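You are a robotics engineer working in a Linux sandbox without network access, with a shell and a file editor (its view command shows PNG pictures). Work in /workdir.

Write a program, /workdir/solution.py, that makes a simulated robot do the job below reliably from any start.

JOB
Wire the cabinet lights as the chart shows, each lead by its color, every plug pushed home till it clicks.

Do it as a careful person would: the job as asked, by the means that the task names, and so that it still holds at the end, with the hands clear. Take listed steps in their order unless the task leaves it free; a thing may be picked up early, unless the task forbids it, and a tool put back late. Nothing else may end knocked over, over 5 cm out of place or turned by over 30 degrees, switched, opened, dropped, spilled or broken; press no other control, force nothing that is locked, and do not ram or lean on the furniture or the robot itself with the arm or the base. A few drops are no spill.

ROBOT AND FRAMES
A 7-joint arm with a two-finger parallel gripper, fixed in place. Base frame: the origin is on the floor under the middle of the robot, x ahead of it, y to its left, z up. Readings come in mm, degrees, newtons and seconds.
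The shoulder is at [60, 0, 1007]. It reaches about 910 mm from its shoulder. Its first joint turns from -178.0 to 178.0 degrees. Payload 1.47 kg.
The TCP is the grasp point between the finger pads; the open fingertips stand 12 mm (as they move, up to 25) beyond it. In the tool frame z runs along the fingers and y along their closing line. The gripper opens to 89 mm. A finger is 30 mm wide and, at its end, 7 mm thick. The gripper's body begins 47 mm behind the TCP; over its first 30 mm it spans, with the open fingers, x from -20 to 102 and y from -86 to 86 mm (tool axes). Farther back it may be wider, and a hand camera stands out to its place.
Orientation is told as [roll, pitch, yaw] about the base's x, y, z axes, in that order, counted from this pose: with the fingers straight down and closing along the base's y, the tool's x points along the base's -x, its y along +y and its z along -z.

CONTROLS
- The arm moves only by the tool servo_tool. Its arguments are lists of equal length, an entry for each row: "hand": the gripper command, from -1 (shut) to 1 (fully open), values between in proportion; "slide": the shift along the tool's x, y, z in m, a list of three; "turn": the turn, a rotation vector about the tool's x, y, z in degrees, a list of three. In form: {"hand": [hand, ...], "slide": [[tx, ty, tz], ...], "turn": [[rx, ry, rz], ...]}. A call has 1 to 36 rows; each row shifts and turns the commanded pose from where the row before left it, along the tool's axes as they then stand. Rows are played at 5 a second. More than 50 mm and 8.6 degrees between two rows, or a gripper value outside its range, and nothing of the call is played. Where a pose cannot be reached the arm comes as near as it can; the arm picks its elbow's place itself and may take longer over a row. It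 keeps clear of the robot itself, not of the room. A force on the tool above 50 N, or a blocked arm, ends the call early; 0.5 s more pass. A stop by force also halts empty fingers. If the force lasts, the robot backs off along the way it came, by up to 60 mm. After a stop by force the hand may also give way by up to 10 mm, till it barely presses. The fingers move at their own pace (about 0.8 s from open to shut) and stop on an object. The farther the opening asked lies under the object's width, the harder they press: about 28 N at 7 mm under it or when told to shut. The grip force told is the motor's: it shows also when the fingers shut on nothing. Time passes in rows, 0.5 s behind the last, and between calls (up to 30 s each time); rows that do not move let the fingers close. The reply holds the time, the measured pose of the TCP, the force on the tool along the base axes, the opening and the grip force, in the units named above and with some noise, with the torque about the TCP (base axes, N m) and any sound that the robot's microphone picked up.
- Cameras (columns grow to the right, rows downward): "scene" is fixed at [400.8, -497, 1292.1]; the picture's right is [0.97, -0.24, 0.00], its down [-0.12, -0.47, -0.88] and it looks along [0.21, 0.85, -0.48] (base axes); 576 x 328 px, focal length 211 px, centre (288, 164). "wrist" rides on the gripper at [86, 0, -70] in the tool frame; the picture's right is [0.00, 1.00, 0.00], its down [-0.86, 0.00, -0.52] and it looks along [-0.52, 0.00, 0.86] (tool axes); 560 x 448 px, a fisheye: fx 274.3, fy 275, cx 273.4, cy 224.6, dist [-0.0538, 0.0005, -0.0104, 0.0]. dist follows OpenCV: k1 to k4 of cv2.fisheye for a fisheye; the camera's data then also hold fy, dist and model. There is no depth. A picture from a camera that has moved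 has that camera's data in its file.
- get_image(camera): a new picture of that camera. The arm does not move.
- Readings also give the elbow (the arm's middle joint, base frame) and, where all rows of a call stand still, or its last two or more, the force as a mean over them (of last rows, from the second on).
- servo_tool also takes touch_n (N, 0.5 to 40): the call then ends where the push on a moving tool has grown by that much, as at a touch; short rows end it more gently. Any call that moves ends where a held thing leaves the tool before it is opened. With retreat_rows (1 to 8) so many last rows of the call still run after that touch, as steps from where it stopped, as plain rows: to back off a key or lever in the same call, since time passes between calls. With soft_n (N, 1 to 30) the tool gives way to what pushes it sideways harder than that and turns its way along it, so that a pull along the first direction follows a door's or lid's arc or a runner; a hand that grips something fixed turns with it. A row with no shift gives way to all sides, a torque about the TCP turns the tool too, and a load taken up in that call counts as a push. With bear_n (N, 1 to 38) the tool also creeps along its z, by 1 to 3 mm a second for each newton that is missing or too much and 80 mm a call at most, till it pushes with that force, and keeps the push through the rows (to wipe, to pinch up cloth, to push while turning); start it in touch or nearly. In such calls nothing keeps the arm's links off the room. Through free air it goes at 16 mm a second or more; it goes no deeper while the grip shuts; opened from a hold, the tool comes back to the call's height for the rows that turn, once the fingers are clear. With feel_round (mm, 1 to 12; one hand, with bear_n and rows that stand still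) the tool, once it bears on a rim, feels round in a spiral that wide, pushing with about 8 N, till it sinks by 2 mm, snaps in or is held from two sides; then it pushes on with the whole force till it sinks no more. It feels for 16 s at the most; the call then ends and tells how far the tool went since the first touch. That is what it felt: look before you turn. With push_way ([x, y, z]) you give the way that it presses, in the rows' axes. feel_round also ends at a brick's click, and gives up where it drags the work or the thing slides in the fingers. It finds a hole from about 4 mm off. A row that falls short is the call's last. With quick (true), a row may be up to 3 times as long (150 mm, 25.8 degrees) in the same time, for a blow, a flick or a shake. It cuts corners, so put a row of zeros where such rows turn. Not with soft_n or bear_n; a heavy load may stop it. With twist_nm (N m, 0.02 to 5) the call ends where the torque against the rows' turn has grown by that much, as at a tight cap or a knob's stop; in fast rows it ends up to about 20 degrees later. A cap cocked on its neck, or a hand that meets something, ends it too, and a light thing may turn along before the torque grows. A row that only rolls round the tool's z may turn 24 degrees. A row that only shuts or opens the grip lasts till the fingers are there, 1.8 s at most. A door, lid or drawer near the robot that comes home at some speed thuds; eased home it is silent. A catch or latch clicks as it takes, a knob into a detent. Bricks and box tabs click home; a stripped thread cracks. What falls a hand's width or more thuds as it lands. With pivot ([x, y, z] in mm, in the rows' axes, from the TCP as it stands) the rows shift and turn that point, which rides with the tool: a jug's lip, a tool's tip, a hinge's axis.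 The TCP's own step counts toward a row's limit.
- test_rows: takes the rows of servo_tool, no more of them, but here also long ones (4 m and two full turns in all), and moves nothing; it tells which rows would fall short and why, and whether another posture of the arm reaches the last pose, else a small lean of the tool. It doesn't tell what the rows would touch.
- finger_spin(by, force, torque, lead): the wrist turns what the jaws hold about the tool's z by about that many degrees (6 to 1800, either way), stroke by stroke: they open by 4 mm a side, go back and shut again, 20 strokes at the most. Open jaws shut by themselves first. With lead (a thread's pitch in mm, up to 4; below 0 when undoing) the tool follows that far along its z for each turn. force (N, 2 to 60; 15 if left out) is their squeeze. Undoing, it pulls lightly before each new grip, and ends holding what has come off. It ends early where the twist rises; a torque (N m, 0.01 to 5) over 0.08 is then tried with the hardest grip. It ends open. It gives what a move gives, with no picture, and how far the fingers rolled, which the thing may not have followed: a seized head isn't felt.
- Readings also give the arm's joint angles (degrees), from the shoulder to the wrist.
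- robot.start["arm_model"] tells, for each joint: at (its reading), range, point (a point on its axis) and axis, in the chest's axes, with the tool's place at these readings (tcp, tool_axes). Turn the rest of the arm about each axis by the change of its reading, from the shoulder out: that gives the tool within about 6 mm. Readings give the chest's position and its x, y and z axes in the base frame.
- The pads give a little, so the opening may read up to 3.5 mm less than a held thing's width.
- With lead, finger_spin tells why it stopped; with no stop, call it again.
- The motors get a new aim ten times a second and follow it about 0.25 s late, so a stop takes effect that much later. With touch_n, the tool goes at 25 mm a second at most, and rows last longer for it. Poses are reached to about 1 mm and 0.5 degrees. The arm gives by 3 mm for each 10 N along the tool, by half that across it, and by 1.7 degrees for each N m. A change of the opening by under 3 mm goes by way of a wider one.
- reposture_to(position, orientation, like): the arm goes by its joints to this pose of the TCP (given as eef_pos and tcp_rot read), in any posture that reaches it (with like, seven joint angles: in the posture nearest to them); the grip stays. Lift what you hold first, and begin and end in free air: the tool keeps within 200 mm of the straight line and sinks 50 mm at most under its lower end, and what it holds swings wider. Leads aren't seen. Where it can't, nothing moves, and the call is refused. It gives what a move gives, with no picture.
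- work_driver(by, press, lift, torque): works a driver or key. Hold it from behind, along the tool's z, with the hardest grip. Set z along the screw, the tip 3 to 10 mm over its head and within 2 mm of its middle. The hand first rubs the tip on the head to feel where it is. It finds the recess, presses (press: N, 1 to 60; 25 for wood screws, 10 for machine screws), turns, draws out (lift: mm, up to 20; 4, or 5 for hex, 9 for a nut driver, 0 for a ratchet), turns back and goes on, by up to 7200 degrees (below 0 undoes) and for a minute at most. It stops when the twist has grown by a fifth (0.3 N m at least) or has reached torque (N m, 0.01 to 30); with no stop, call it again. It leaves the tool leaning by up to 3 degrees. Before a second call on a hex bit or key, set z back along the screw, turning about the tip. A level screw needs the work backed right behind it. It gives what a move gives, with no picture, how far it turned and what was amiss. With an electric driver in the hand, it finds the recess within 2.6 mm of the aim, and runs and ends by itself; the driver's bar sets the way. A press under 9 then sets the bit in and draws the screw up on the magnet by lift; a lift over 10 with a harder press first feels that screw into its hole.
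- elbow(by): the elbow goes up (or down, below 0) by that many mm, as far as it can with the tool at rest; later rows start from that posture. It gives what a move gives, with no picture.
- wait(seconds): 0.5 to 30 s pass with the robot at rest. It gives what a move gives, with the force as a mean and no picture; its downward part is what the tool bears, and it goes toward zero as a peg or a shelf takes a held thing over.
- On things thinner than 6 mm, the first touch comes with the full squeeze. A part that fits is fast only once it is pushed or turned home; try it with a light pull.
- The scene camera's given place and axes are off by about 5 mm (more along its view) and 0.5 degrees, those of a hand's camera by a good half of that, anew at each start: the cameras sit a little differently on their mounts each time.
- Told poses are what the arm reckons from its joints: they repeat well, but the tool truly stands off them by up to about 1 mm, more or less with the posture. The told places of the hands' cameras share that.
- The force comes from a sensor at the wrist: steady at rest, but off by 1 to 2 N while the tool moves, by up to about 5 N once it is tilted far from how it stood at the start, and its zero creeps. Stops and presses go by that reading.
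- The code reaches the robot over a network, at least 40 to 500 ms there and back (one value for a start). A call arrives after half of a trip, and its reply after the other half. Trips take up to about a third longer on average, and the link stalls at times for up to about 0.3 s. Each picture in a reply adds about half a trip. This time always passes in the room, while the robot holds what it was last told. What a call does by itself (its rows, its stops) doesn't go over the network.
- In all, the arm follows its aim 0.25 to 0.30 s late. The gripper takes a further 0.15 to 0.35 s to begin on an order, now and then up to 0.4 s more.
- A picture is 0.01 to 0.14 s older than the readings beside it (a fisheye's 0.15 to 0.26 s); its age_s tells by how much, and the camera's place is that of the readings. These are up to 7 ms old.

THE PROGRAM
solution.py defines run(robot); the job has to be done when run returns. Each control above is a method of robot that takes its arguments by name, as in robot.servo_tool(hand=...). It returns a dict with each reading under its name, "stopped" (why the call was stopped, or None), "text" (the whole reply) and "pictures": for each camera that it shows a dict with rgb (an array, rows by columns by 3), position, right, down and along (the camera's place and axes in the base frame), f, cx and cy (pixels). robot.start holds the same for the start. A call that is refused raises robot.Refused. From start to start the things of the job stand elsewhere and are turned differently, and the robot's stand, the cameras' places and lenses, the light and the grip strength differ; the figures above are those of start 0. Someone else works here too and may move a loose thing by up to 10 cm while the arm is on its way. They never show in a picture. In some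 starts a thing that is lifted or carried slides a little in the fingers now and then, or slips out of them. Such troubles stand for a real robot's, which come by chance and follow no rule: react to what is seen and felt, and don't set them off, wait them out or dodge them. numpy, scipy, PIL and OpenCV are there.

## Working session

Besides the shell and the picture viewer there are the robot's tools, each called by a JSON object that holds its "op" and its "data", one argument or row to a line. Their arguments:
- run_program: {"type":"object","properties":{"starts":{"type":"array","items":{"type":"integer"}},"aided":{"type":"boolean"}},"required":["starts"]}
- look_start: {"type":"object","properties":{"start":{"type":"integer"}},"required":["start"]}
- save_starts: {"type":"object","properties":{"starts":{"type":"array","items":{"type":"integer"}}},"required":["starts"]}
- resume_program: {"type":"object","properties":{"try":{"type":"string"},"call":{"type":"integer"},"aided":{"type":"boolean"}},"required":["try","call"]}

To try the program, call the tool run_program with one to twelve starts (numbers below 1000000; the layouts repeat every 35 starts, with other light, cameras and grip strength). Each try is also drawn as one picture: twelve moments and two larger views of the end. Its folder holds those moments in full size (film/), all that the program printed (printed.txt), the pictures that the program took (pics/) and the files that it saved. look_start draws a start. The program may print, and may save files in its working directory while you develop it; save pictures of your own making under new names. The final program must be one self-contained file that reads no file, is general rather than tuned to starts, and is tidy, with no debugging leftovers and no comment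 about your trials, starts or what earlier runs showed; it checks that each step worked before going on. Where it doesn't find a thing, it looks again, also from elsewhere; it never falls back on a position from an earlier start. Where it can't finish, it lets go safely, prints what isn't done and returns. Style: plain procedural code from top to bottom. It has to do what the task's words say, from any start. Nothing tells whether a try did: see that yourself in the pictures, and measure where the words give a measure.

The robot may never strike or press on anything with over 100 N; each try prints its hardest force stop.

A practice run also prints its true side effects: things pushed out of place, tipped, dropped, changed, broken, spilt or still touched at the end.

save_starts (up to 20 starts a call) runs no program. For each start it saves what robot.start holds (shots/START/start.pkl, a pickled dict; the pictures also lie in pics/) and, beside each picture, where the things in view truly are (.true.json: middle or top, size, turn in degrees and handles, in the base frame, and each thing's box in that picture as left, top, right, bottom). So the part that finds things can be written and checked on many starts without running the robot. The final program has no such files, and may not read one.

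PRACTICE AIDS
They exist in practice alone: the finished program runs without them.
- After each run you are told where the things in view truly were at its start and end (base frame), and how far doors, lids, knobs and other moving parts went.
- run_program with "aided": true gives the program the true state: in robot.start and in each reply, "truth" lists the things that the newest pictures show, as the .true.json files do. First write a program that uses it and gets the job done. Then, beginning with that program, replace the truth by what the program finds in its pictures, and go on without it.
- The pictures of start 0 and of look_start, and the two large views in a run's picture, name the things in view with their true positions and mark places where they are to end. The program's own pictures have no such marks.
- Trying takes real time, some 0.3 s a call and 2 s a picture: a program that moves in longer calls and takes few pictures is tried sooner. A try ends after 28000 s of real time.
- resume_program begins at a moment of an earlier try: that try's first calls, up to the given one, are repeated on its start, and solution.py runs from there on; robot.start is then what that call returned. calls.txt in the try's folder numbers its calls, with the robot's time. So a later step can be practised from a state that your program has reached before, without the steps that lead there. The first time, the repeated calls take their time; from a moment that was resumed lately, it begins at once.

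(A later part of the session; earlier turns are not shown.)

```bash
cd /workdir && sed -n 1,440p solution.py
```

```text
"""Wire the cabinet lights: plug each colored lead into the sockets that the chart gives it.

Lengths are in mm, angles in degrees.  The bench frame has its origin on the bench top, under
the middle of the hub's front face: u runs along the row of sockets, v into them, z up.
"""
from collections import Counter
from itertools import combinations, groupby
from types import SimpleNamespace

import cv2
import numpy as np
from scipy.optimize import least_squares
from scipy.spatial.transform import Rotation

# The strip of devices: its sockets from left to right, each with its place along u.
SOCKETS = {"driver OUT": -270.0, "sensor OUT": -155.0, "hub POWER": -60.0, "hub SENSOR": -20.0,
           "hub SPOT": 20.0, "hub BAR": 60.0, "bar IN": 165.0, "spot IN": 320.0}
SOCKET_HEIGHT = 36.0

# This job's part of the bench top, and the board on it that carries the devices.
BENCH_LEFT, BENCH_RIGHT, BENCH_FRONT, BENCH_BACK = -410.0, 490.0, -290.0, 100.0
BOARD_LEFT, BOARD_RIGHT, BOARD_FRONT = -350.0, 390.0, -10.0
BENCH_COLOR = np.array([135.0, 108.0, 82.0])
SURVEY_SHIFTS = [(0, 0), (70, -50), (-70, 40), (-130, -50)]

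# The leads: hue range and least saturation of each color, and the length of its plugs' pins.
COLORS = {"red": (-25, 11, 0.42), "green": (85, 178, 0.25),
          "yellow": (38, 70, 0.42), "blue": (192, 255, 0.36)}
PIN = {"red": 10.0, "green": 14.0, "yellow": 10.0, "blue": 10.0}
PLUG_WIDTH = 14.0
PLUG_LENGTH = 26.0
LEAD_LENGTH = 410.0

# A plug goes in only if it is held fairly level, and is home once its body is this near the face.
MOST_PITCH = 17.0
MOST_GAP = 1.5

# The hand, in tool axes: the camera's told place, and the rear edges of the fully open fingertips.
CAMERA_IN_TOOL = {"position": np.array([86.2, 0.0, -70.3]), "right": [0.0, 1.0, 0.0],
                  "down": [-0.8561, 0.0, -0.5168], "along": [-0.5168, 0.0, 0.8561]}
FINGERTIPS = np.array([[14.55, -48.85, 10.9], [14.55, 48.85, 10.9]])
FULL_OPENING = 89.0
PICK_OPENING = 22.0
FINGER_REACH = 25.2
FINGER_HALF_WIDTH = 15.0

# The arm: the wrist lies behind the TCP and inward of the tool's axis.
SHOULDER = np.array([60.0, 0.0, 1007.0])
WRIST_BEHIND, WRIST_INWARD, WRIST_REACH = 247.0, 76.0, 636.0
LEAST_WRIST_MARGIN = -22.0
CARRY_HEIGHT = 65.0

UP = np.array([0.0, 0.0, 1.0])
FINGERS_DOWN = np.diag([-1.0, 1.0, -1.0])


# ---------------------------------------------------------------- the wrist camera

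def mounted(picture, mount):
    """The picture with its camera put where it truly sits (mount: shift and tilt, camera axes)."""
    axes = np.array([picture["right"], picture["down"], picture["along"]]).T
    tilt = Rotation.from_rotvec(mount[3:], degrees=True).as_matrix()
    return dict(picture, eye=picture["position"] + axes @ mount[:3], axes=axes @ tilt)


def lens_stretch(view, angle):
    return 1 + sum(k * angle ** (2 * i + 2) for i, k in enumerate(view["dist"]))


def project(view, points):
    """Pixels at which points of the base frame show; far outside where they don't."""
    local = (points - view["eye"]) @ view["axes"]
    radius = np.maximum(np.hypot(local[..., 0], local[..., 1]), 1e-9)
    angle = np.arctan2(radius, local[..., 2])
    scale = np.where(angle < 1.25, angle * lens_stretch(view, angle), 9.0) / radius
    return local[..., :2] * scale[..., None] * [view["f"], view["fy"]] + [view["cx"], view["cy"]]


def rays(view, pixels):
    """Unit lines of sight through pixels, in the base frame."""
    flat = (np.asarray(pixels, float) - [view["cx"], view["cy"]]) / [view["f"], view["fy"]]
    radius = np.maximum(np.linalg.norm(flat, axis=-1, keepdims=True), 1e-9)
    angle = radius
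    for _ in range(6):
        angle = radius / lens_stretch(view, angle)
    return np.concatenate([flat / radius * np.sin(angle), np.cos(angle)], -1) @ view["axes"].T


def sample(view, image, points, outside=0):
    """Values of an image of this view at a grid of points."""
    pixels = project(view, points).astype(np.float32)
    return cv2.remap(image, pixels[..., 0], pixels[..., 1], cv2.INTER_NEAREST, borderValue=outside)


def disc(diameter):
    return cv2.getStructuringElement(cv2.MORPH_ELLIPSE, (diameter, diameter))


# ---------------------------------------------------------------- finding the strip

def fingertip_pixels(pictures):
    """Where the two open fingertips show: they alone stay dark in every picture."""
    zoom = 4
    bright = np.sort([p["rgb"].max(axis=2) for p in pictures], axis=0)[-2].astype(np.float32)
    found = []
    for corner in ([105, 230], [340, 230]):
        patch = bright[corner[1]:corner[1] + 100, corner[0]:corner[0] + 105]
        patch = cv2.resize(patch, None, fx=zoom, fy=zoom, interpolation=cv2.INTER_CUBIC)
        dark = (patch < 0.5 * np.median(patch)).astype(np.uint8)
        _, parts, stats, _ = cv2.connectedComponentsWithStats(
            cv2.morphologyEx(dark, cv2.MORPH_OPEN, disc(3 * zoom)))
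        finger = parts == 1 + np.argmax(stats[1:, cv2.CC_STAT_AREA])
        top = np.argmax(finger.sum(axis=1) > 6 * zoom)
        column = np.nonzero(finger[top + 3 * zoom:top + 18 * zoom])[1].mean()
        found.append((np.array([column + 0.5, top]) / zoom - 0.5) + corner)
    return np.array(found)


def dark_spots(picture, most=120):
    """Pixels of the clearest small, round, dark spots."""
    gray = picture["rgb"].max(axis=2).astype(np.float32)
    score = np.zeros_like(gray)
    for sigma in (1.2, 1.8, 2.7):
        soft = cv2.GaussianBlur(gray, (0, 0), sigma)
        xx, yy, xy = (cv2.Sobel(soft, -1, dx, dy, scale=0.25) for dx, dy in ((2, 0), (0, 2), (1, 1)))
        weakest_bend = (xx + yy) / 2 - np.hypot((xx - yy) / 2, xy)
        score = np.maximum(score, weakest_bend * sigma ** 2 / (cv2.GaussianBlur(gray, (0, 0), 5) + 25))
    score = cv2.GaussianBlur(score, (0, 0), 0.8)
    peaks = (score == cv2.dilate(score, disc(7))) & (score > 0.025)
    rows, columns = np.nonzero(peaks[1:-1, 1:-1])
    spots = []
    for k in np.argsort(-score[rows + 1, columns + 1])[:most]:
        near = score[rows[k]:rows[k] + 3, columns[k]:columns[k] + 3]
        fine = [(c - a) / (2 * (2 * b - a - c) + 1e-9) for a, b, c in (near[1], near[:, 1])]
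        spots.append([columns[k] + 1 + fine[0], rows[k] + 1 + fine[1]])
    return np.array(spots).reshape(-1, 2)


def bench_axes(heading):
    c, s = np.cos(np.radians(heading)), np.sin(np.radians(heading))
    return np.array([[s, -c, 0.0], [c, s, 0.0], UP])


def on_bench(bench, u, v, z):
    """Points of the base frame from their places in the bench frame."""
    return bench.origin + np.stack(np.broadcast_arrays(u, v, z), axis=-1) @ bench.axes


def in_bench(bench, points):
    return (points - bench.origin) @ bench.axes.T


def socket_points(strip):
    """The sockets' mouths in the base frame; strip holds the bench frame's origin and heading."""
    local = np.array([[u, 0.0, SOCKET_HEIGHT] for u in SOCKETS.values()])
    return strip[:3] + local @ bench_axes(strip[3])


def match_sockets(view, strip, tolerance):
    """Pairs of socket number and the dark spot at its place in this view."""
    gaps = np.linalg.norm(project(view, socket_points(strip))[:, None] - view["spots"], axis=2)
    return [(k, view["spots"][gap.argmin()]) for k, gap in enumerate(gaps)
            if gap.size and gap.min() < tolerance]


def guess_strips(view):
    """Strip poses for which this view shows the hub's four sockets, the best supported first."""
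    sight = rays(view, view["spots"])
    sight = sight[sight[:, 2] < -0.2]
    flat = sight / -sight[:, 2:]
    guesses = []
    for a, b in combinations(flat, 2):
        if np.cross(b - a, a)[2] < 0:
            a, b = b, a
        drop = (SOCKETS["hub BAR"] - SOCKETS["hub POWER"]) / np.linalg.norm(b - a)
        if 80 < drop < 400:
            origin = view["eye"] + drop * (a + b) / 2 - SOCKET_HEIGHT * UP
            strip = np.append(origin, np.degrees(np.arctan2(b[0] - a[0], a[1] - b[1])))
            if {2, 3, 4, 5} <= {k for k, _ in match_sockets(view, strip, 1.5)}:
                guesses.append((len(match_sockets(view, strip, 4.0)), strip))
    return [strip for _, strip in sorted(guesses, key=lambda guess: -guess[0])]


def fit_strip(pictures, strip, mount):
    """Fit the bench frame and the camera's mount to sockets and fingertips; also count the sockets seen."""
    in_tool, tips = dict(pictures[0], **CAMERA_IN_TOOL), fingertip_pixels(pictures)
    for tolerance in (6.0, 3.0, 1.8):
        matches = [match_sockets(mounted(p, mount), strip, tolerance) for p in pictures]

        def errors(x):
            points = socket_points(x[:4])
            seen = [project(mounted(p, x[4:]), points)[k] - spot
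                    for p, pairs in zip(pictures, matches) for k, spot in pairs]
            fingers = 2 * (project(mounted(in_tool, x[4:]), FINGERTIPS) - tips)
            return np.concatenate(seen + [fingers.ravel(), x[4:7] / 6, x[7:] / 0.6])

        x = least_squares(errors, np.concatenate([strip, mount]), loss="soft_l1").x
        strip, mount = x[:4], x[4:]
    bench = SimpleNamespace(origin=strip[:3], heading=strip[3], axes=bench_axes(strip[3]))
    return bench, mount, len({k for pairs in matches for k, _ in pairs})


# ---------------------------------------------------------------- finding plugs

def color_balance(views, bench):
    """Gains for red, green and blue that even out brightness and cast, as the bench top shows them."""
    grid = on_bench(bench, np.arange(BOARD_LEFT, BOARD_RIGHT, 4), np.arange(-200, -30, 4)[:, None], 0)
    pixels = np.concatenate([sample(view, view["rgb"], grid)[~out_of_sight(view, grid)] for view in views])
    pixels = pixels[(pixels.min(axis=1) > 15) & (pixels.max(axis=1) < 250)]
    return BENCH_COLOR / np.median(pixels, axis=0)


def color_labels(rgb, paleness=1.0):
    """For each pixel the number of the lead color that it shows (from 1, else 0), and if it is wood."""
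    soft = cv2.GaussianBlur(rgb.astype(np.float32), (0, 0), 0.6)
    hue, saturation, value = cv2.split(cv2.cvtColor(soft, cv2.COLOR_RGB2HSV))
    hue = (hue + 60) % 360 - 60
    labels = np.zeros(hue.shape, np.uint8)
    wood = (hue > 10) & (hue < 40) & (saturation > 0.17)
    for number, (low, high, least) in enumerate(COLORS.values(), 1):
        labels[(hue > low) & (hue < high) & (saturation > least / paleness) & (saturation * value > 11)] = number
    # Where green blurs into wood, a thin yellow fringe shows.
    green, yellow = ((labels == label_of(color)).astype(np.uint8) for color in ("green", "yellow"))
    labels[cv2.dilate(green, disc(5)) * yellow > cv2.morphologyEx(yellow, cv2.MORPH_OPEN, disc(3))] = 0
    return labels, wood


def label_of(color):
    return list(COLORS).index(color) + 1


def hidden_by_gripper(view, mount, opening):
    """Pixels that may show the gripper or the rim of the lens, not the room."""
    in_tool = mounted(dict(view, **CAMERA_IN_TOOL), mount)
    rows, columns = np.indices(view["rgb"].shape[:2])
    sight = rays(in_tool, np.stack([columns, rows], axis=-1))
    step = sight / np.maximum(-sight[..., :1], 1e-3)
    near, far = (in_tool["eye"] + step * (in_tool["eye"][0] - x) for x in (15, -15))
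    tip = 14 if opening > 80 else 26
    fingers = (near[..., 2] < tip) & (np.abs(far[..., 1]) > opening / 2 - 1)
    return fingers | (near[..., 2] < -30) | (sight @ in_tool["axes"][:, 2] < 0.5)


def plug_axes(heading, pitch=0.0):
    """Rows: along the plug toward its pin, to its left, and up."""
    return Rotation.from_euler("yz", [-pitch, heading], degrees=True).as_matrix().T


def box_gap(eye, sight, centre, axes, half):
    """By how much lines of sight miss a box; below 0 where they pass through it."""
    o, d = axes @ (eye - centre), sight @ axes.T
    return np.max([(np.abs(o[i] * d[:, j] - o[j] * d[:, i]) - half[i] * np.abs(d[:, j])
                    - half[j] * np.abs(d[:, i])) / (np.hypot(d[:, i], d[:, j]) + 1e-9)
                   for i, j in ((0, 1), (0, 2), (1, 2))], axis=0)


def plug_outline(patch, pose):
    """How far each pixel of a patch is covered by a plug at pose (x, y, z, heading, pitch)."""
    centre, axes = pose[:3], plug_axes(*pose[3:])
    body = np.array([PLUG_LENGTH, PLUG_WIDTH, PLUG_WIDTH]) / 2 - 1.2
    gap = np.min([box_gap(patch.eye, patch.sight, centre, axes, body) - 1.2,
                  box_gap(patch.eye, patch.sight, centre - 18 * axes[0], axes, [4, 1, 1]) - 2.0,
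                  box_gap(patch.eye, patch.sight, centre - 30 * axes[0], axes, [9, 1, 1]) - 1.0], axis=0)
    return 0.5 - 0.5 * np.tanh(gap / patch.pixel)


def plug_patch(view, color, centre):
    """The pixels round a point that can tell about a plug of this color."""
    distance = np.linalg.norm(centre - view["eye"])
    middle = project(view, centre)
    rows, columns = np.indices(view["labels"].shape)
    near = np.hypot(columns - middle[0], rows - middle[1]) < 30 * view["f"] / distance
    own = view["labels"] == label_of(color)
    covered = cv2.dilate((view["labels"] * ~own).astype(np.uint8), disc(3)) > 0
    use = near & ~view["hidden"] & (own | ~covered)
    return SimpleNamespace(eye=view["eye"], sight=rays(view, np.stack([columns[use], rows[use]], -1)),
                           own=own[use].astype(float), wood=view["wood"][use], pixel=distance / view["f"])


def plug_match(patch, pose):
    """The share that a plug's outline and its color have in common."""
    outline = plug_outline(patch, pose)
    return np.minimum(outline, patch.own).sum() / (np.maximum(outline, patch.own).sum() + 1e-9)


def fit_plug(views, color, centre):
    """Fit a plug's outline near a point; None if no plug of this color shows there."""
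    patches = [plug_patch(view, color, centre) for view in views]
    if any(p.own.sum() * p.pixel ** 2 < 100 or p.wood.mean() < 0.15 for p in patches):
        return None

    def errors(pose, blur=1.0):
        misses = [plug_outline(SimpleNamespace(**dict(vars(p), pixel=p.pixel * blur)), pose) - p.own
                  for p in patches]
        stiffness = 0.6 if len(patches) > 1 else 6.0
        return np.concatenate(misses + [[stiffness * (pose[2] - centre[2]), 0.4 * stiffness * pose[4]]])

    starts = [np.append(centre, [heading, 0.0]) for heading in range(0, 360, 15)]
    first = min(starts, key=lambda pose: np.sum(errors(pose, 2.0) ** 2))
    fits = []
    for pose in (first, first + [0, 0, 0, 180, 0]):
        for blur in (2.5, 1.0):
            fit = least_squares(errors, pose, args=(blur,), x_scale=[1, 1, 1, 4, 4], max_nfev=12)
            pose = fit.x
        fits.append(fit)
    pose = min(fits, key=lambda fit: fit.cost).x
    match = min(plug_match(patch, pose) for patch in patches)
    if match < 0.5:
        return None
    return SimpleNamespace(color=color, centre=pose[:3], heading=pose[3], pitch=pose[4], match=match)


def board_gap(bench, points):
    """How far points lie in front of the board or beside it; below 0 where they are over it."""
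    u, v, _ = np.moveaxis(in_bench(bench, points), -1, 0)
    return np.max([BOARD_FRONT - v, BOARD_LEFT - u, u - BOARD_RIGHT], axis=0)


def on_free_bench(bench, point, border):
    u, v, _ = in_bench(bench, point)
    return min(u - BENCH_LEFT, BENCH_RIGHT - u, v - BENCH_FRONT, BENCH_BACK - v, board_gap(bench, point)) > border


def plugs_in_view(view, bench):
    """The plugs that this view shows lying on the bench."""
    cell = 1.5
    us = in_bench(bench, view["eye"])[0] + np.arange(-300, 300, cell)
    grid = on_bench(bench, us, np.arange(BENCH_FRONT, BENCH_BACK, cell)[:, None], PLUG_WIDTH / 2)
    labels = sample(view, view["labels"] * ~view["hidden"], grid) * (board_gap(bench, grid) > 0)
    plugs = []
    for color in COLORS:
        mask = cv2.morphologyEx((labels == label_of(color)).astype(np.uint8), cv2.MORPH_CLOSE, disc(3))
        blobs = cv2.morphologyEx(mask, cv2.MORPH_OPEN, disc(7))
        count, parts, stats, _ = cv2.connectedComponentsWithStats(cv2.dilate(blobs, disc(5)))
        for k in range(1, count):
            if stats[k, cv2.CC_STAT_AREA] * cell ** 2 < 2200:
                plugs.append(fit_plug([view], color, grid[parts == k].mean(axis=0)))
    return [plug for plug in plugs if plug and on_free_bench(bench, plug.centre, 5)]


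def gap_at_socket(view, bench, color, u):
    """How far the plug in a socket stands off the device's face; None if none of this color is in it."""
    home = on_bench(bench, u, -PLUG_LENGTH / 2, SOCKET_HEIGHT)
    patch = plug_patch(view, color, home)
    gaps = np.arange(-3, PIN[color], 0.25)
    matches = [plug_match(patch, np.append(home - gap * bench.axes[1], [bench.heading, 0])) for gap in gaps]
    return gaps[np.argmax(matches)] if max(matches) > 0.5 else None


# ---------------------------------------------------------------- cables and the chart

def labels_at(views, points):
    """The lead colors at a grid of points, each as the nearest view that has it in sight shows it."""
    labels = [sample(view, view["labels"], points) for view in views]
    distances = [np.linalg.norm(points - view["eye"], axis=-1) + 1000 * out_of_sight(view, points)
                 for view in views]
    return np.take_along_axis(np.array(labels), np.argmin(distances, axis=0)[None], axis=0)[0]


def out_of_sight(view, points):
    return sample(view, view["hidden"].astype(np.uint8), points, outside=1) > 0


def follow_cable(views, bench, plug):
    """Points on a plug's cable, from the plug on: how far along each is, its place, its heading."""
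    step, turns = 6.0, np.arange(-40, 41, 5)
    point = np.append(plug.centre[:2], bench.origin[2] + 3) - 22 * plug_axes(plug.heading)[0]
    heading, course = plug.heading, []
    for length in np.arange(22 + step, 0.6 * LEAD_LENGTH, step):
        backward = -np.array([plug_axes(heading + turn)[0] for turn in turns])
        labels = labels_at(views, point + backward[:, None] * np.arange(2, 22, 2)[:, None])
        own = labels == label_of(plug.color)
        if not own.any():
            break
        best = np.argmax(own.sum(axis=1) + 0.5 * (~own & (labels > 0)).sum(axis=1) - np.abs(turns) / 30)
        point, heading = point + step * backward[best], heading + turns[best]
        course.append((length, point, heading))
    return course


def in_the_way(views, bench, color, centre, heading, lowest):
    """Whether the board, or a cable or plug above that height, is where the fingers would come down."""
    axes = plug_axes(heading)
    along, across, up = np.meshgrid(np.arange(-24, 15, 1.5), np.arange(-19.5, 20, 1.5), np.arange(lowest, 40, 2))
    foot = np.append(centre[:2], bench.origin[2])
    points = (foot + np.stack([along, across, up], axis=-1) @ axes).reshape(len(along), -1, 3)
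    if board_gap(bench, points).min() < -2:
        return True
    filled, seen = np.ones(points.shape[:2], bool), 0
    for view in views:
        labels = sample(view, cv2.dilate(view["labels"], disc(3)), points)
        sight = (points - view["eye"]).reshape(-1, 3)
        sight /= np.linalg.norm(sight, axis=1, keepdims=True)
        itself = box_gap(view["eye"], sight, foot + 7 * UP - 15 * axes[0], axes, [32, 11, 10]) < 0
        unseen = out_of_sight(view, points)
        filled &= unseen | (labels > 0) & ~(itself.reshape(labels.shape) & (labels == label_of(color)))
        seen = seen + ~unseen
    low = up.reshape(filled.shape) < PLUG_WIDTH
    return np.sum(filled & (seen + low > 1)) > 12


def chart_colors(view, bench, paleness):
    """The colors of the chart's lines where they meet its sockets, from left to right; else None."""
    us, zs = np.arange(-400.0, 400.0), np.arange(260.0)[:, None]
    pixels = sample(view, view["rgb"], on_bench(bench, us, 220, zs)).reshape(-1, 3)
    white = np.median(pixels[pixels.min(axis=1) >= np.percentile(pixels.min(axis=1), 75)], axis=0)
    balanced = view["rgb"] * (220 / np.maximum(white, 1))
    paper = (balanced.min(axis=2) > 150) & (np.ptp(balanced, axis=2) < 60 / paleness)
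    paper = cv2.morphologyEx(paper.astype(np.uint8), cv2.MORPH_OPEN, disc(3))
    sheet = cv2.morphologyEx(paper, cv2.MORPH_CLOSE, disc(15))
    labels = color_labels(balanced, paleness)[0] * sheet * ~view["hidden"]
    votes = Counter()
    for slope in np.arange(-0.24, 0.25, 0.03):
        for row in sample(view, labels, on_bench(bench, us, 220, zs + slope * us)):
            runs = [(label, len(list(run))) for label, run in groupby(row.tolist()) if label]
            lines = tuple(label for label, _ in runs)
            if sorted(lines) == sorted(2 * list(map(label_of, COLORS))) and all(n < 20 for _, n in runs):
                votes[lines] += 1
    for lines, count in votes.most_common(1):
        if count > max(10, 0.8 * sum(votes.values())):
            return tuple(list(COLORS)[label - 1] for label in lines)
    return None


# ---------------------------------------------------------------- moving the arm

def tool_axes(heading, lean=0.0):
    """Fingers down with the camera behind them as seen along heading, the tips leaning forward."""
    return Rotation.from_euler("yz", [-lean, heading], degrees=True).as_matrix() @ FINGERS_DOWN


def measured_pose(reply):
    turn = Rotation.from_euler("xyz", reply["tcp_rot"], degrees=True).as_matrix()
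    return np.array(reply["eef_pos"], float), turn @ FINGERS_DOWN


def shifted(pose, shift):
    return pose[0] + shift, pose[1]
```

```bash
cd /workdir && sed -n 440,880p solution.py
```

```text
def rows_through(pose, goals, step):
    """Slides and turns that lead from a pose through the given ones, in straight lines."""
    slides, turns = [], []
    for goal in goals:
        shift = goal[0] - pose[0]
        turn = Rotation.from_matrix(pose[1].T @ goal[1]).as_rotvec(degrees=True)
        count = int(np.ceil(max(1, np.linalg.norm(shift) / step, np.linalg.norm(turn) / 8)))
        for k in range(count):
            axes = pose[1] @ Rotation.from_rotvec(turn * k / count, degrees=True).as_matrix()
            slides.append((axes.T @ shift / count / 1000).tolist())
            turns.append((turn / count).tolist())
        pose = goal
    return slides, turns


def move(arm, *goals, step=45.0, opening=None, rest=0, **options):
    """Go through poses (position, axes), then stand for rest rows; False if it ends on the way.

    Rows count from the commanded pose, arm.pose; the readings in free air keep it from drifting.
    """
    if opening is not None:
        arm.hand = 2 * opening / FULL_OPENING - 1
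    slides, turns = rows_through(arm.pose, goals, step)
    slides, turns = slides + [[0, 0, 0]] * rest, turns + [[0, 0, 0]] * rest
    for first in range(0, len(slides), 36):
        part = slice(first, first + 36)
        arm.reply = arm.robot.servo_tool(hand=[arm.hand] * len(slides[part]), slide=slides[part],
                                         turn=turns[part], **options)
        arm.clicked |= any(sound in str(arm.reply.get("heard")) for sound in ("click", "snap"))
        if arm.reply["stopped"] or "out of reach" in arm.reply["text"] or "bear_n" in options:
            arm.pose = measured_pose(arm.reply)
            return False
    arm.pose = goals[-1] if goals else arm.pose
    if np.linalg.norm(arm.reply["wrist_force"]) < 2:
        position, axes = measured_pose(arm.reply)
        arm.pose = (arm.pose[0] + position) / 2, Rotation.from_matrix([arm.pose[1], axes]).mean().as_matrix()
    return True


def lean_to_reach(position, heading):
    """The least forward lean with which the hand gets to a place; None if it is out of reach."""
    for lean in (3, 9, 15, 21):
        along = tool_axes(heading, lean)[:, 2]
        flange = position - WRIST_BEHIND * along - SHOULDER
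        outward = flange - along * (flange @ along)
        if np.linalg.norm(flange - WRIST_INWARD * outward / np.linalg.norm(outward)) < WRIST_REACH:
            return lean
    return None


def bearing(position):
    return np.degrees(np.arctan2(position[1] - SHOULDER[1], position[0] - SHOULDER[0]))


def wrist_side(arm):
    """The last joint can't pass its stop, which it meets where the hand heads straight outward.

    On side +1 the hand can head to the right of that, on side -1 to the left of it.
    """
    return 1 if arm.reply["joint angles"][6] < 0 else -1


def wrist_margin(position, heading, side):
    """How far the hand's heading lies on the good side of the stop; the elbow makes up a little."""
    return (side * (bearing(position) - heading) + 90) % 360 - 90


def outward_pose(arm, position, lean=0.0):
    heading = bearing(position) - 12 * wrist_side(arm)
    return position, tool_axes(heading, max(lean, lean_to_reach(position, heading) or 24))


def travel(arm, goal, **options):
    """Go to a pose in free air, turning the hand the way round that keeps the wrist off its stop."""
    side, ends = wrist_side(arm), (arm.pose, goal)
    margins = [wrist_margin(position, np.degrees(np.arctan2(-axes[0, 1], axes[1, 1])), side)
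               for position, axes in ends]
    middle = (arm.pose[0] + goal[0]) / 2
    detour = [(middle, tool_axes(bearing(middle) - side * np.mean(margins)))] if np.ptp(margins) > 110 else []
    return move(arm, *detour, goal, **options)


def rewind(arm, side):
    """With an empty hand, in free air: raise the elbow and wind the last joint to this side of its stop."""
    heading = bearing(arm.pose[0])
    position = SHOULDER + 440 * plug_axes(heading)[0] + max(-75, arm.pose[0][2] - SHOULDER[2]) * UP
    travel(arm, outward_pose(arm, position))
    try:
        arm.reply = arm.robot.reposture_to(position=position.tolist(), orientation=[0, 0, heading - 20 * side],
                                           like=[heading, 5, 0, 105, 0, 60, -side * 160])
    except arm.robot.Refused:
        return
    arm.pose = measured_pose(arm.reply)


def look(arm, pose, opening=FULL_OPENING):
    """A wrist picture from a pose, with the camera's true place and the lead colors that it shows."""
    travel(arm, pose, opening=opening, rest=2)
    view = mounted(arm.robot.get_image(camera="wrist")["pictures"]["wrist"], arm.mount)
    view["labels"], view["wood"] = color_labels(view["rgb"] * arm.gains)
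    view["hidden"] = hidden_by_gripper(view, arm.mount, arm.reply["gripper_width"])
    return view


def pose_over(arm, point):
    """A pose from which the camera looks down on a point from close by."""
    return outward_pose(arm, point + 25 * plug_axes(bearing(point))[0] + 100 * UP)


# ---------------------------------------------------------------- looking round

def find_bench(arm):
    """Look round for the strip and measure it, and the camera's mount and cast, from close by."""
    pictures = []
    for direction in (50, 25, 75, 0, 100, -25, -50, 125):
        pictures.append(look(arm, outward_pose(arm, SHOULDER + 470 * plug_axes(direction)[0] - 100 * UP, 18)))
        pictures[-1]["spots"] = dark_spots(pictures[-1])
        if len(pictures) < 3:
            continue
        for guess in [strip for picture in pictures for strip in guess_strips(picture)[:2]]:
            bench, mount, seen = fit_strip(pictures, guess, arm.mount)
            if seen >= 6:
                for u in (-200, 0, 220):
                    pictures.append(look(arm, outward_pose(arm, on_bench(bench, u, -85, 90), 12)))
                    pictures[-1]["spots"] = dark_spots(pictures[-1])
                bench, arm.mount, seen = fit_strip(pictures, np.append(bench.origin, bench.heading), mount)
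                arm.gains = color_balance(pictures, bench)
                return bench
    return None


def read_chart(arm, bench):
    """The color of lead that the chart gives each socket, read till two views agree; else None."""
    readings = []
    for u, v, z in ((0, 0, 260), (-90, -20, 240), (90, -20, 270), (0, -100, 240), (-40, 30, 220)):
        view = look(arm, outward_pose(arm, on_bench(bench, u, v, z), 40))
        colors = chart_colors(view, bench, paleness=1.7) or chart_colors(view, bench, paleness=4.0)
        if colors in readings:
            return dict(zip(SOCKETS, colors))
        if colors:
            readings.append(colors)
    return dict(zip(SOCKETS, readings[0])) if len(readings) == 1 else None


def survey(arm, bench, shift, wanted):
    """Views of the bench in front of the strip, and the loose plugs in them, of each color as many as wanted."""
    us = np.array([-220, 40, 300]) + shift[0]
    views, found = [], []
    for u in us if in_bench(bench, arm.pose[0])[0] < us[1] else us[::-1]:
        views.append(look(arm, outward_pose(arm, on_bench(bench, u, -140 + shift[1], 190))))
        found += [(plug.match - np.linalg.norm(plug.centre - views[-1]["eye"]) / 2000, plug)
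                  for plug in plugs_in_view(views[-1], bench)]
    plugs = []
    for _, plug in sorted(found, key=lambda entry: -entry[0]):
        mates = [other for other in plugs if other.color == plug.color]
        if len(mates) < wanted[plug.color] and all(np.linalg.norm(mate.centre - plug.centre) > 15 for mate in mates):
            plugs.append(plug)
    return views, sorted(plugs, key=lambda plug: in_bench(bench, plug.centre)[0])


def look_closely(arm, plug, poses, earlier_views):
    """Look for a plug from these poses in turn; the view that shows it and the plug as it lies, or None."""
    for pose in poses:
        view = look(arm, pose, PICK_OPENING)
        found = fit_plug(earlier_views + [view], plug.color, plug.centre)
        if found:
            break
    return view, found


# ---------------------------------------------------------------- choosing the next plug

def burial(bench, job, other):
    """From 0 to 1: how surely this job's lead will come to lie on another plug, or close round it."""
    u, share = SOCKETS[job.socket], np.linspace(0, 1, 40)[:, None]
    place = in_bench(bench, other.centre)[:2]
    if job.last:
        span = SOCKETS[job.other_socket] - u
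        depth = 0.58 * LEAD_LENGTH - 0.4 * abs(span)
        loop = np.hstack([u + span * (1 - np.cos(np.pi * share)) / 2, -depth * np.sin(np.pi * share) ** 0.7])
        gap = -cv2.pointPolygonTest(loop.astype(np.float32), place.tolist(), True)
    else:
        bend = in_bench(bench, job.plug.centre - 130 * plug_axes(job.plug.heading)[0])[:2]
        course = (1 - share) ** 2 * [u, -20] + 2 * share * (1 - share) * [u, -90] + share ** 2 * bend
        gap = np.linalg.norm(course - place, axis=1).min()
    return np.clip((45 - gap) / 25, 0, 1)


def job_margin(bench, job, side):
    return min(wrist_margin(job.plug.centre, job.plug.heading, side),
               wrist_margin(on_bench(bench, SOCKETS[job.socket], -20, 0), bench.heading, side))


def graspable(views, bench, plug):
    return (lean_to_reach(plug.centre + 60 * UP, plug.heading) is not None
            and not in_the_way(views, bench, plug.color, plug.centre, plug.heading, 9))


def choose_job(arm, bench, wiring, seated, views, plugs, tries):
    """The plug and socket to do next: a free plug whose lead won't bury or drag other plugs."""
    pairs = {color: [name for name in SOCKETS if wiring[name] == color] for color in COLORS}
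    jobs = []
    for color, pair in pairs.items():
        empty = [name for name in pair if name not in seated]
        loose = [plug for plug in plugs if plug.color == color]
        for k, plug in enumerate(loose):
            place = in_bench(bench, plug.centre)
            socket = empty[k] if len(empty) == len(loose) else min(empty, key=lambda n: abs(SOCKETS[n] - place[0]))
            other_socket = pair[1 - pair.index(socket)]
            job = SimpleNamespace(plug=plug, socket=socket, other_socket=other_socket, last=len(empty) == 1)
            mates = [mate.centre for mate in loose if mate is not plug]
            job.other_end = in_bench(bench, mates[0])[:2] if mates else np.array([SOCKETS[other_socket], -20])
            buries = sum(burial(bench, job, other) for other in plugs if other is not plug)
            drags = 0 if job.last else max(0, np.linalg.norm(job.other_end - [SOCKETS[socket], 0]) - 230) / 80
            spans = any(SOCKETS[pair[0]] < SOCKETS[a] and SOCKETS[b] < SOCKETS[pair[1]] and not {a, b} <= seated
                        for a, b in pairs.values())
            job.cost = (buries + drags + 4 * spans + 1.5 * (not graspable(views, bench, plug)) + 0.5 * tries[socket]
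                        + 0.2 * (job_margin(bench, job, wrist_side(arm)) < -10))
            jobs.append(job)
    return min(jobs, key=lambda job: job.cost, default=None)


# ---------------------------------------------------------------- handling plugs

def grip_at(lean):
    """How to hold a plug at its rear with this lean: its middle lies ahead of the TCP and below it."""
    c, s = np.cos(np.radians(lean)), np.sin(np.radians(lean))
    tip_height = max(1.5, 5.2 - lean / 4)
    return SimpleNamespace(lean=lean, ahead=FINGER_REACH * s + FINGER_HALF_WIDTH * c + 3.5 - PLUG_LENGTH / 2,
                           below=FINGER_REACH * c + FINGER_HALF_WIDTH * s + tip_height - PLUG_WIDTH / 2)


def holding_pose(centre, heading, grip):
    return centre - grip.ahead * plug_axes(heading)[0] + grip.below * UP, tool_axes(heading, grip.lean)


def socket_pose(bench, socket, grip, gap):
    """The hand's pose with its plug in line with a socket, the plug's body gap short of the face."""
    centre = on_bench(bench, SOCKETS[socket], -gap - PLUG_LENGTH / 2, SOCKET_HEIGHT)
    return holding_pose(centre, bench.heading, grip)


def holds_plug(arm):
    return abs(arm.reply["gripper_width"] - PLUG_WIDTH) < 0.6 and arm.reply["gripper_force"] > 10


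def let_go(arm, bench):
    """Ease off, open the fingers and rise clear of everything."""
    move(arm, measured_pose(arm.reply), step=5)
    move(arm, opening=PICK_OPENING + 2, rest=2)
    height = in_bench(bench, arm.pose[0])[2]
    move(arm, shifted(arm.pose, max(10, CARRY_HEIGHT + 40 - height) * UP), step=20)


def pick_up(arm, bench, plug, first_view, lean):
    """Take a plug and lift it; gives the grip, or None with the hand empty."""
    grip = grip_at(lean)
    pose = holding_pose(plug.centre, plug.heading, grip)
    hovers = [shifted(pose, np.array(shift) @ plug_axes(plug.heading))
              for shift in ([0, 0, 45], [0, 25, 65], [0, -25, 65])]
    _, plug = look_closely(arm, plug, hovers, [first_view])
    if plug is None:
        return None
    centre = np.append(plug.centre[:2], bench.origin[2] + PLUG_WIDTH / 2)
    pose = holding_pose(centre, plug.heading, grip)
    if move(arm, shifted(pose, 30 * UP), pose, step=5, touch_n=3):
        move(arm, opening=0, rest=2)
        grip.below = arm.reply["eef_pos"][2] - centre[2]
        grip.level = abs(plug.pitch) < MOST_PITCH
        lift = shifted(pose, (CARRY_HEIGHT - PLUG_WIDTH / 2) * UP)
        if holds_plug(arm) and move(arm, lift, step=5, touch_n=5) and holds_plug(arm):
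            return grip
    let_go(arm, bench)
    return None


def push_home(arm, bench, socket, grip):
    """Push the held plug in till it clicks, feeling for the hole if it meets the face; else draw it back."""
    arm.clicked = False
    move(arm, socket_pose(bench, socket, grip, -9), step=2, rest=1, touch_n=22)
    if not arm.clicked and holds_plug(arm):
        move(arm, rest=3, bear_n=22, feel_round=6, push_way=(arm.pose[1].T @ bench.axes[1]).tolist())
    if not arm.clicked:
        move(arm, socket_pose(bench, socket, grip, 30), step=5)
    return arm.clicked


def plug_in(arm, bench, job, grip):
    """Carry the held plug over everything to its socket and push it home; False if that fails."""
    pin = PIN[job.plug.color]
    above = shifted(socket_pose(bench, job.socket, grip, pin + 16), (CARRY_HEIGHT - SOCKET_HEIGHT) * UP)
    before = socket_pose(bench, job.socket, grip, pin + 5)
    arrived = travel(arm, above, step=10, touch_n=5) and move(arm, before, step=5, touch_n=5)
    return arrived and holds_plug(arm) and push_home(arm, bench, job.socket, grip)


def lay_down(arm, bench, views, job, grip):
    """Put the held plug on a clear spot near its socket, with slack in its lead, pointing at the strip."""
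    u = SOCKETS[job.socket]
    spots = [np.array([u + du, v]) for du in range(-160, 161, 20) for v in range(-170, -50, 20)]
    spots.sort(key=lambda s: np.linalg.norm(s - [u, -70]) + 3 * max(0, np.linalg.norm(s - job.other_end) - 210))
    centres = (on_bench(bench, *spot, PLUG_WIDTH / 2 + 1) for spot in spots)
    centre = next((c for c in centres if on_free_bench(bench, c, 45)
                   and not in_the_way(views, bench, job.plug.color, c, bench.heading, 2)), job.plug.centre)
    side = wrist_side(arm)
    heading = bearing(centre) - side * max(-10, wrist_margin(centre, bench.heading, side))
    pose = holding_pose(centre, heading, grip)
    lift = pose[0][2] + CARRY_HEIGHT - PLUG_WIDTH / 2
    move(arm, (np.append(arm.pose[0][:2], lift), arm.pose[1]), step=5, touch_n=5)
    if travel(arm, (np.append(pose[0][:2], lift), pose[1]), step=10, touch_n=5) or holds_plug(arm):
        move(arm, (np.append(arm.pose[0][:2], pose[0][2]), arm.pose[1]), step=5, touch_n=3)


def pull_free(arm, bench, views, plug):
    """Take a plug's cable where it lies open and draw the plug to there; False if it is nowhere open."""
    for length, point, heading in follow_cable(views, bench, plug):
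        goal = point - length * plug_axes(heading)[0]
        if wrist_margin(point, heading, wrist_side(arm)) < -5:
            heading += 180
        if (length > 35 and on_free_bench(bench, point, 30) and lean_to_reach(point + 60 * UP, heading) == 3
                and not in_the_way(views, bench, plug.color, point, heading, 2)):
            break
    else:
        return False
    pose = point + (FINGER_REACH - 3) * UP, tool_axes(heading)
    travel(arm, shifted(pose, 70 * UP), opening=PICK_OPENING - 4)
    if move(arm, shifted(pose, 6 * UP), step=5, touch_n=3):
        move(arm, shifted(pose, -3 * UP), step=1, touch_n=3)
    move(arm, opening=0, rest=2)
    if 1 < arm.reply["gripper_width"] < 8:
        move(arm, shifted(pose, 14 * UP), shifted(pose, goal - point + 14 * UP), step=5, touch_n=5)
    let_go(arm, bench)
    return True


def connect(arm, bench, views, job):
    """Work on one plug: free it, or lay it better for the hand, or plug it in; True once it is home."""
    poses = [pose_over(arm, job.plug.centre + aside * bench.axes[0]) for aside in (0, -45, 45)]
    view, plug = look_closely(arm, job.plug, poses, [])
    if plug is None:
        return False
    job.plug, views = plug, views + [view]
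    if not graspable(views, bench, plug) and pull_free(arm, bench, views, plug):
        return False
    side = wrist_side(arm)
    margins = {s: job_margin(bench, job, s) for s in (side, -side)}
    direct = max(margins.values()) > LEAST_WRIST_MARGIN
    if not direct:
        margins = {s: wrist_margin(plug.centre, plug.heading, s) for s in margins}
    if margins[side] < min(-10, margins[-side]):
        rewind(arm, -side)
    mouth = on_bench(bench, SOCKETS[job.socket], -20, CARRY_HEIGHT)
    lean = max(lean_to_reach(plug.centre + 60 * UP, plug.heading) or 21, lean_to_reach(mouth, bench.heading) or 21)
    grip = pick_up(arm, bench, plug, view, lean)
    if grip is None:
        return False
    done = direct and grip.level and plug_in(arm, bench, job, grip)
    if not done and arm.reply["gripper_width"] > 1:
        lay_down(arm, bench, views, job, grip)
    let_go(arm, bench)
    return done


def press_again(arm, bench, socket, gap):
    """Take a plug that stands out of its socket and push it home."""
    mouth = on_bench(bench, SOCKETS[socket], -20, CARRY_HEIGHT)
    if wrist_margin(mouth, bench.heading, wrist_side(arm)) < -10:
        rewind(arm, -wrist_side(arm))
    grip = grip_at(lean_to_reach(mouth, bench.heading) or 21)
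    pose = socket_pose(bench, socket, grip, gap)
    travel(arm, shifted(pose, 50 * UP), opening=PICK_OPENING + 2)
    if move(arm, pose, step=5, touch_n=3) and move(arm, opening=0, rest=2) and holds_plug(arm):
        move(arm, socket_pose(bench, socket, grip, -9), step=2, rest=1, touch_n=22)
    let_go(arm, bench)


def look_at_socket(arm, bench, socket, color):
    """How far the plug of this color stands out of a socket; None if no view shows it in there."""
    for aside in (0, 30, -30):
        view = look(arm, pose_over(arm, on_bench(bench, SOCKETS[socket] + aside, -25, SOCKET_HEIGHT)))
        gap = gap_at_socket(view, bench, color, SOCKETS[socket])
        if gap is not None:
            return gap
    return None


def inspect(arm, bench, wiring):
    """The sockets whose plug is seen to be home; one that stands out is pushed home first."""
    seated = set()
    for socket, color in wiring.items():
        gap = look_at_socket(arm, bench, socket, color)
        if gap is not None and gap > MOST_GAP:
            press_again(arm, bench, socket, gap)
            gap = look_at_socket(arm, bench, socket, color)
        if gap is not None and gap <= MOST_GAP:
            seated.add(socket)
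    return seated


# ---------------------------------------------------------------- the job

def run(robot):
    arm = SimpleNamespace(robot=robot, reply=robot.start, pose=measured_pose(robot.start), hand=1.0,
                          mount=np.zeros(6), gains=np.ones(3), clicked=False)
    rewind(arm, wrist_side(arm))
    bench = find_bench(arm)
    wiring = bench and read_chart(arm, bench)
    if not wiring:
        print("Nothing is wired: the " + ("chart could not be read." if bench else "sockets were not found."))
        return

    seated, tries, setbacks = set(), Counter(), 0
    for _ in range(40):
        if setbacks or abs(arm.reply["joint angles"][2]) > 70:
            rewind(arm, wrist_side(arm))
        wanted = Counter(color for socket, color in wiring.items() if socket not in seated)
        views, plugs = survey(arm, bench, SURVEY_SHIFTS[setbacks % len(SURVEY_SHIFTS)], wanted)
        job = choose_job(arm, bench, wiring, seated, views, plugs, tries)
        if job and connect(arm, bench, views, job):
            seated.add(job.socket)
            setbacks = 0
        else:
            setbacks += 1
            tries.update([job.socket] if job else [])
        if len(seated) == len(SOCKETS) or setbacks in (5, 12):
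            seated = inspect(arm, bench, wiring)
        if len(seated) == len(SOCKETS) or setbacks == 12:
            break

    travel(arm, outward_pose(arm, on_bench(bench, 0, -140, 200)), opening=FULL_OPENING)
    missing = [f"{wiring[socket]} in {socket}" for socket in SOCKETS if socket not in seated]
    print("Not plugged in: " + ", ".join(missing) if missing else "All eight plugs are home.")
```

```bash
cd /workdir && python3 - <<'E'
import ast,builtins
src=open('solution.py').read()
t=ast.parse(src)
top=set()
for n in t.body:
    if isinstance(n,ast.FunctionDef): top.add(n.name)
    elif isinstance(n,ast.Assign):
        for x in ast.walk(n):
            if isinstance(x,ast.Name) and isinstance(x.ctx,ast.Store): top.add(x.id)
    elif isinstance(n,(ast.Import,ast.ImportFrom)):
        for a in n.names: top.add(a.asname or a.name)
loads={x.id for x in ast.walk(t) if isinstance(x,ast.Name) and isinstance(x.ctx,ast.Load)}
stores={x.id for x in ast.walk(t) if isinstance(x,ast.Name) and isinstance(x.ctx,ast.Store)}|{a.arg for x in ast.walk(t) if isinstance(x,ast.arguments) for a in x.args+([x.vararg] if x.vararg else [])+([x.kwarg] if x.kwarg else [])+x.kwonlyargs}|{x.name for x in ast.walk(t) if isinstance(x,ast.FunctionDef)}
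print('unused',top-loads); print('undefined',loads-top-stores-set(dir(builtins)))
E
cp solution_final.py solution_final_847.py; cp solution.py solution_final.py
```

```text
unused set()
undefined set()
```

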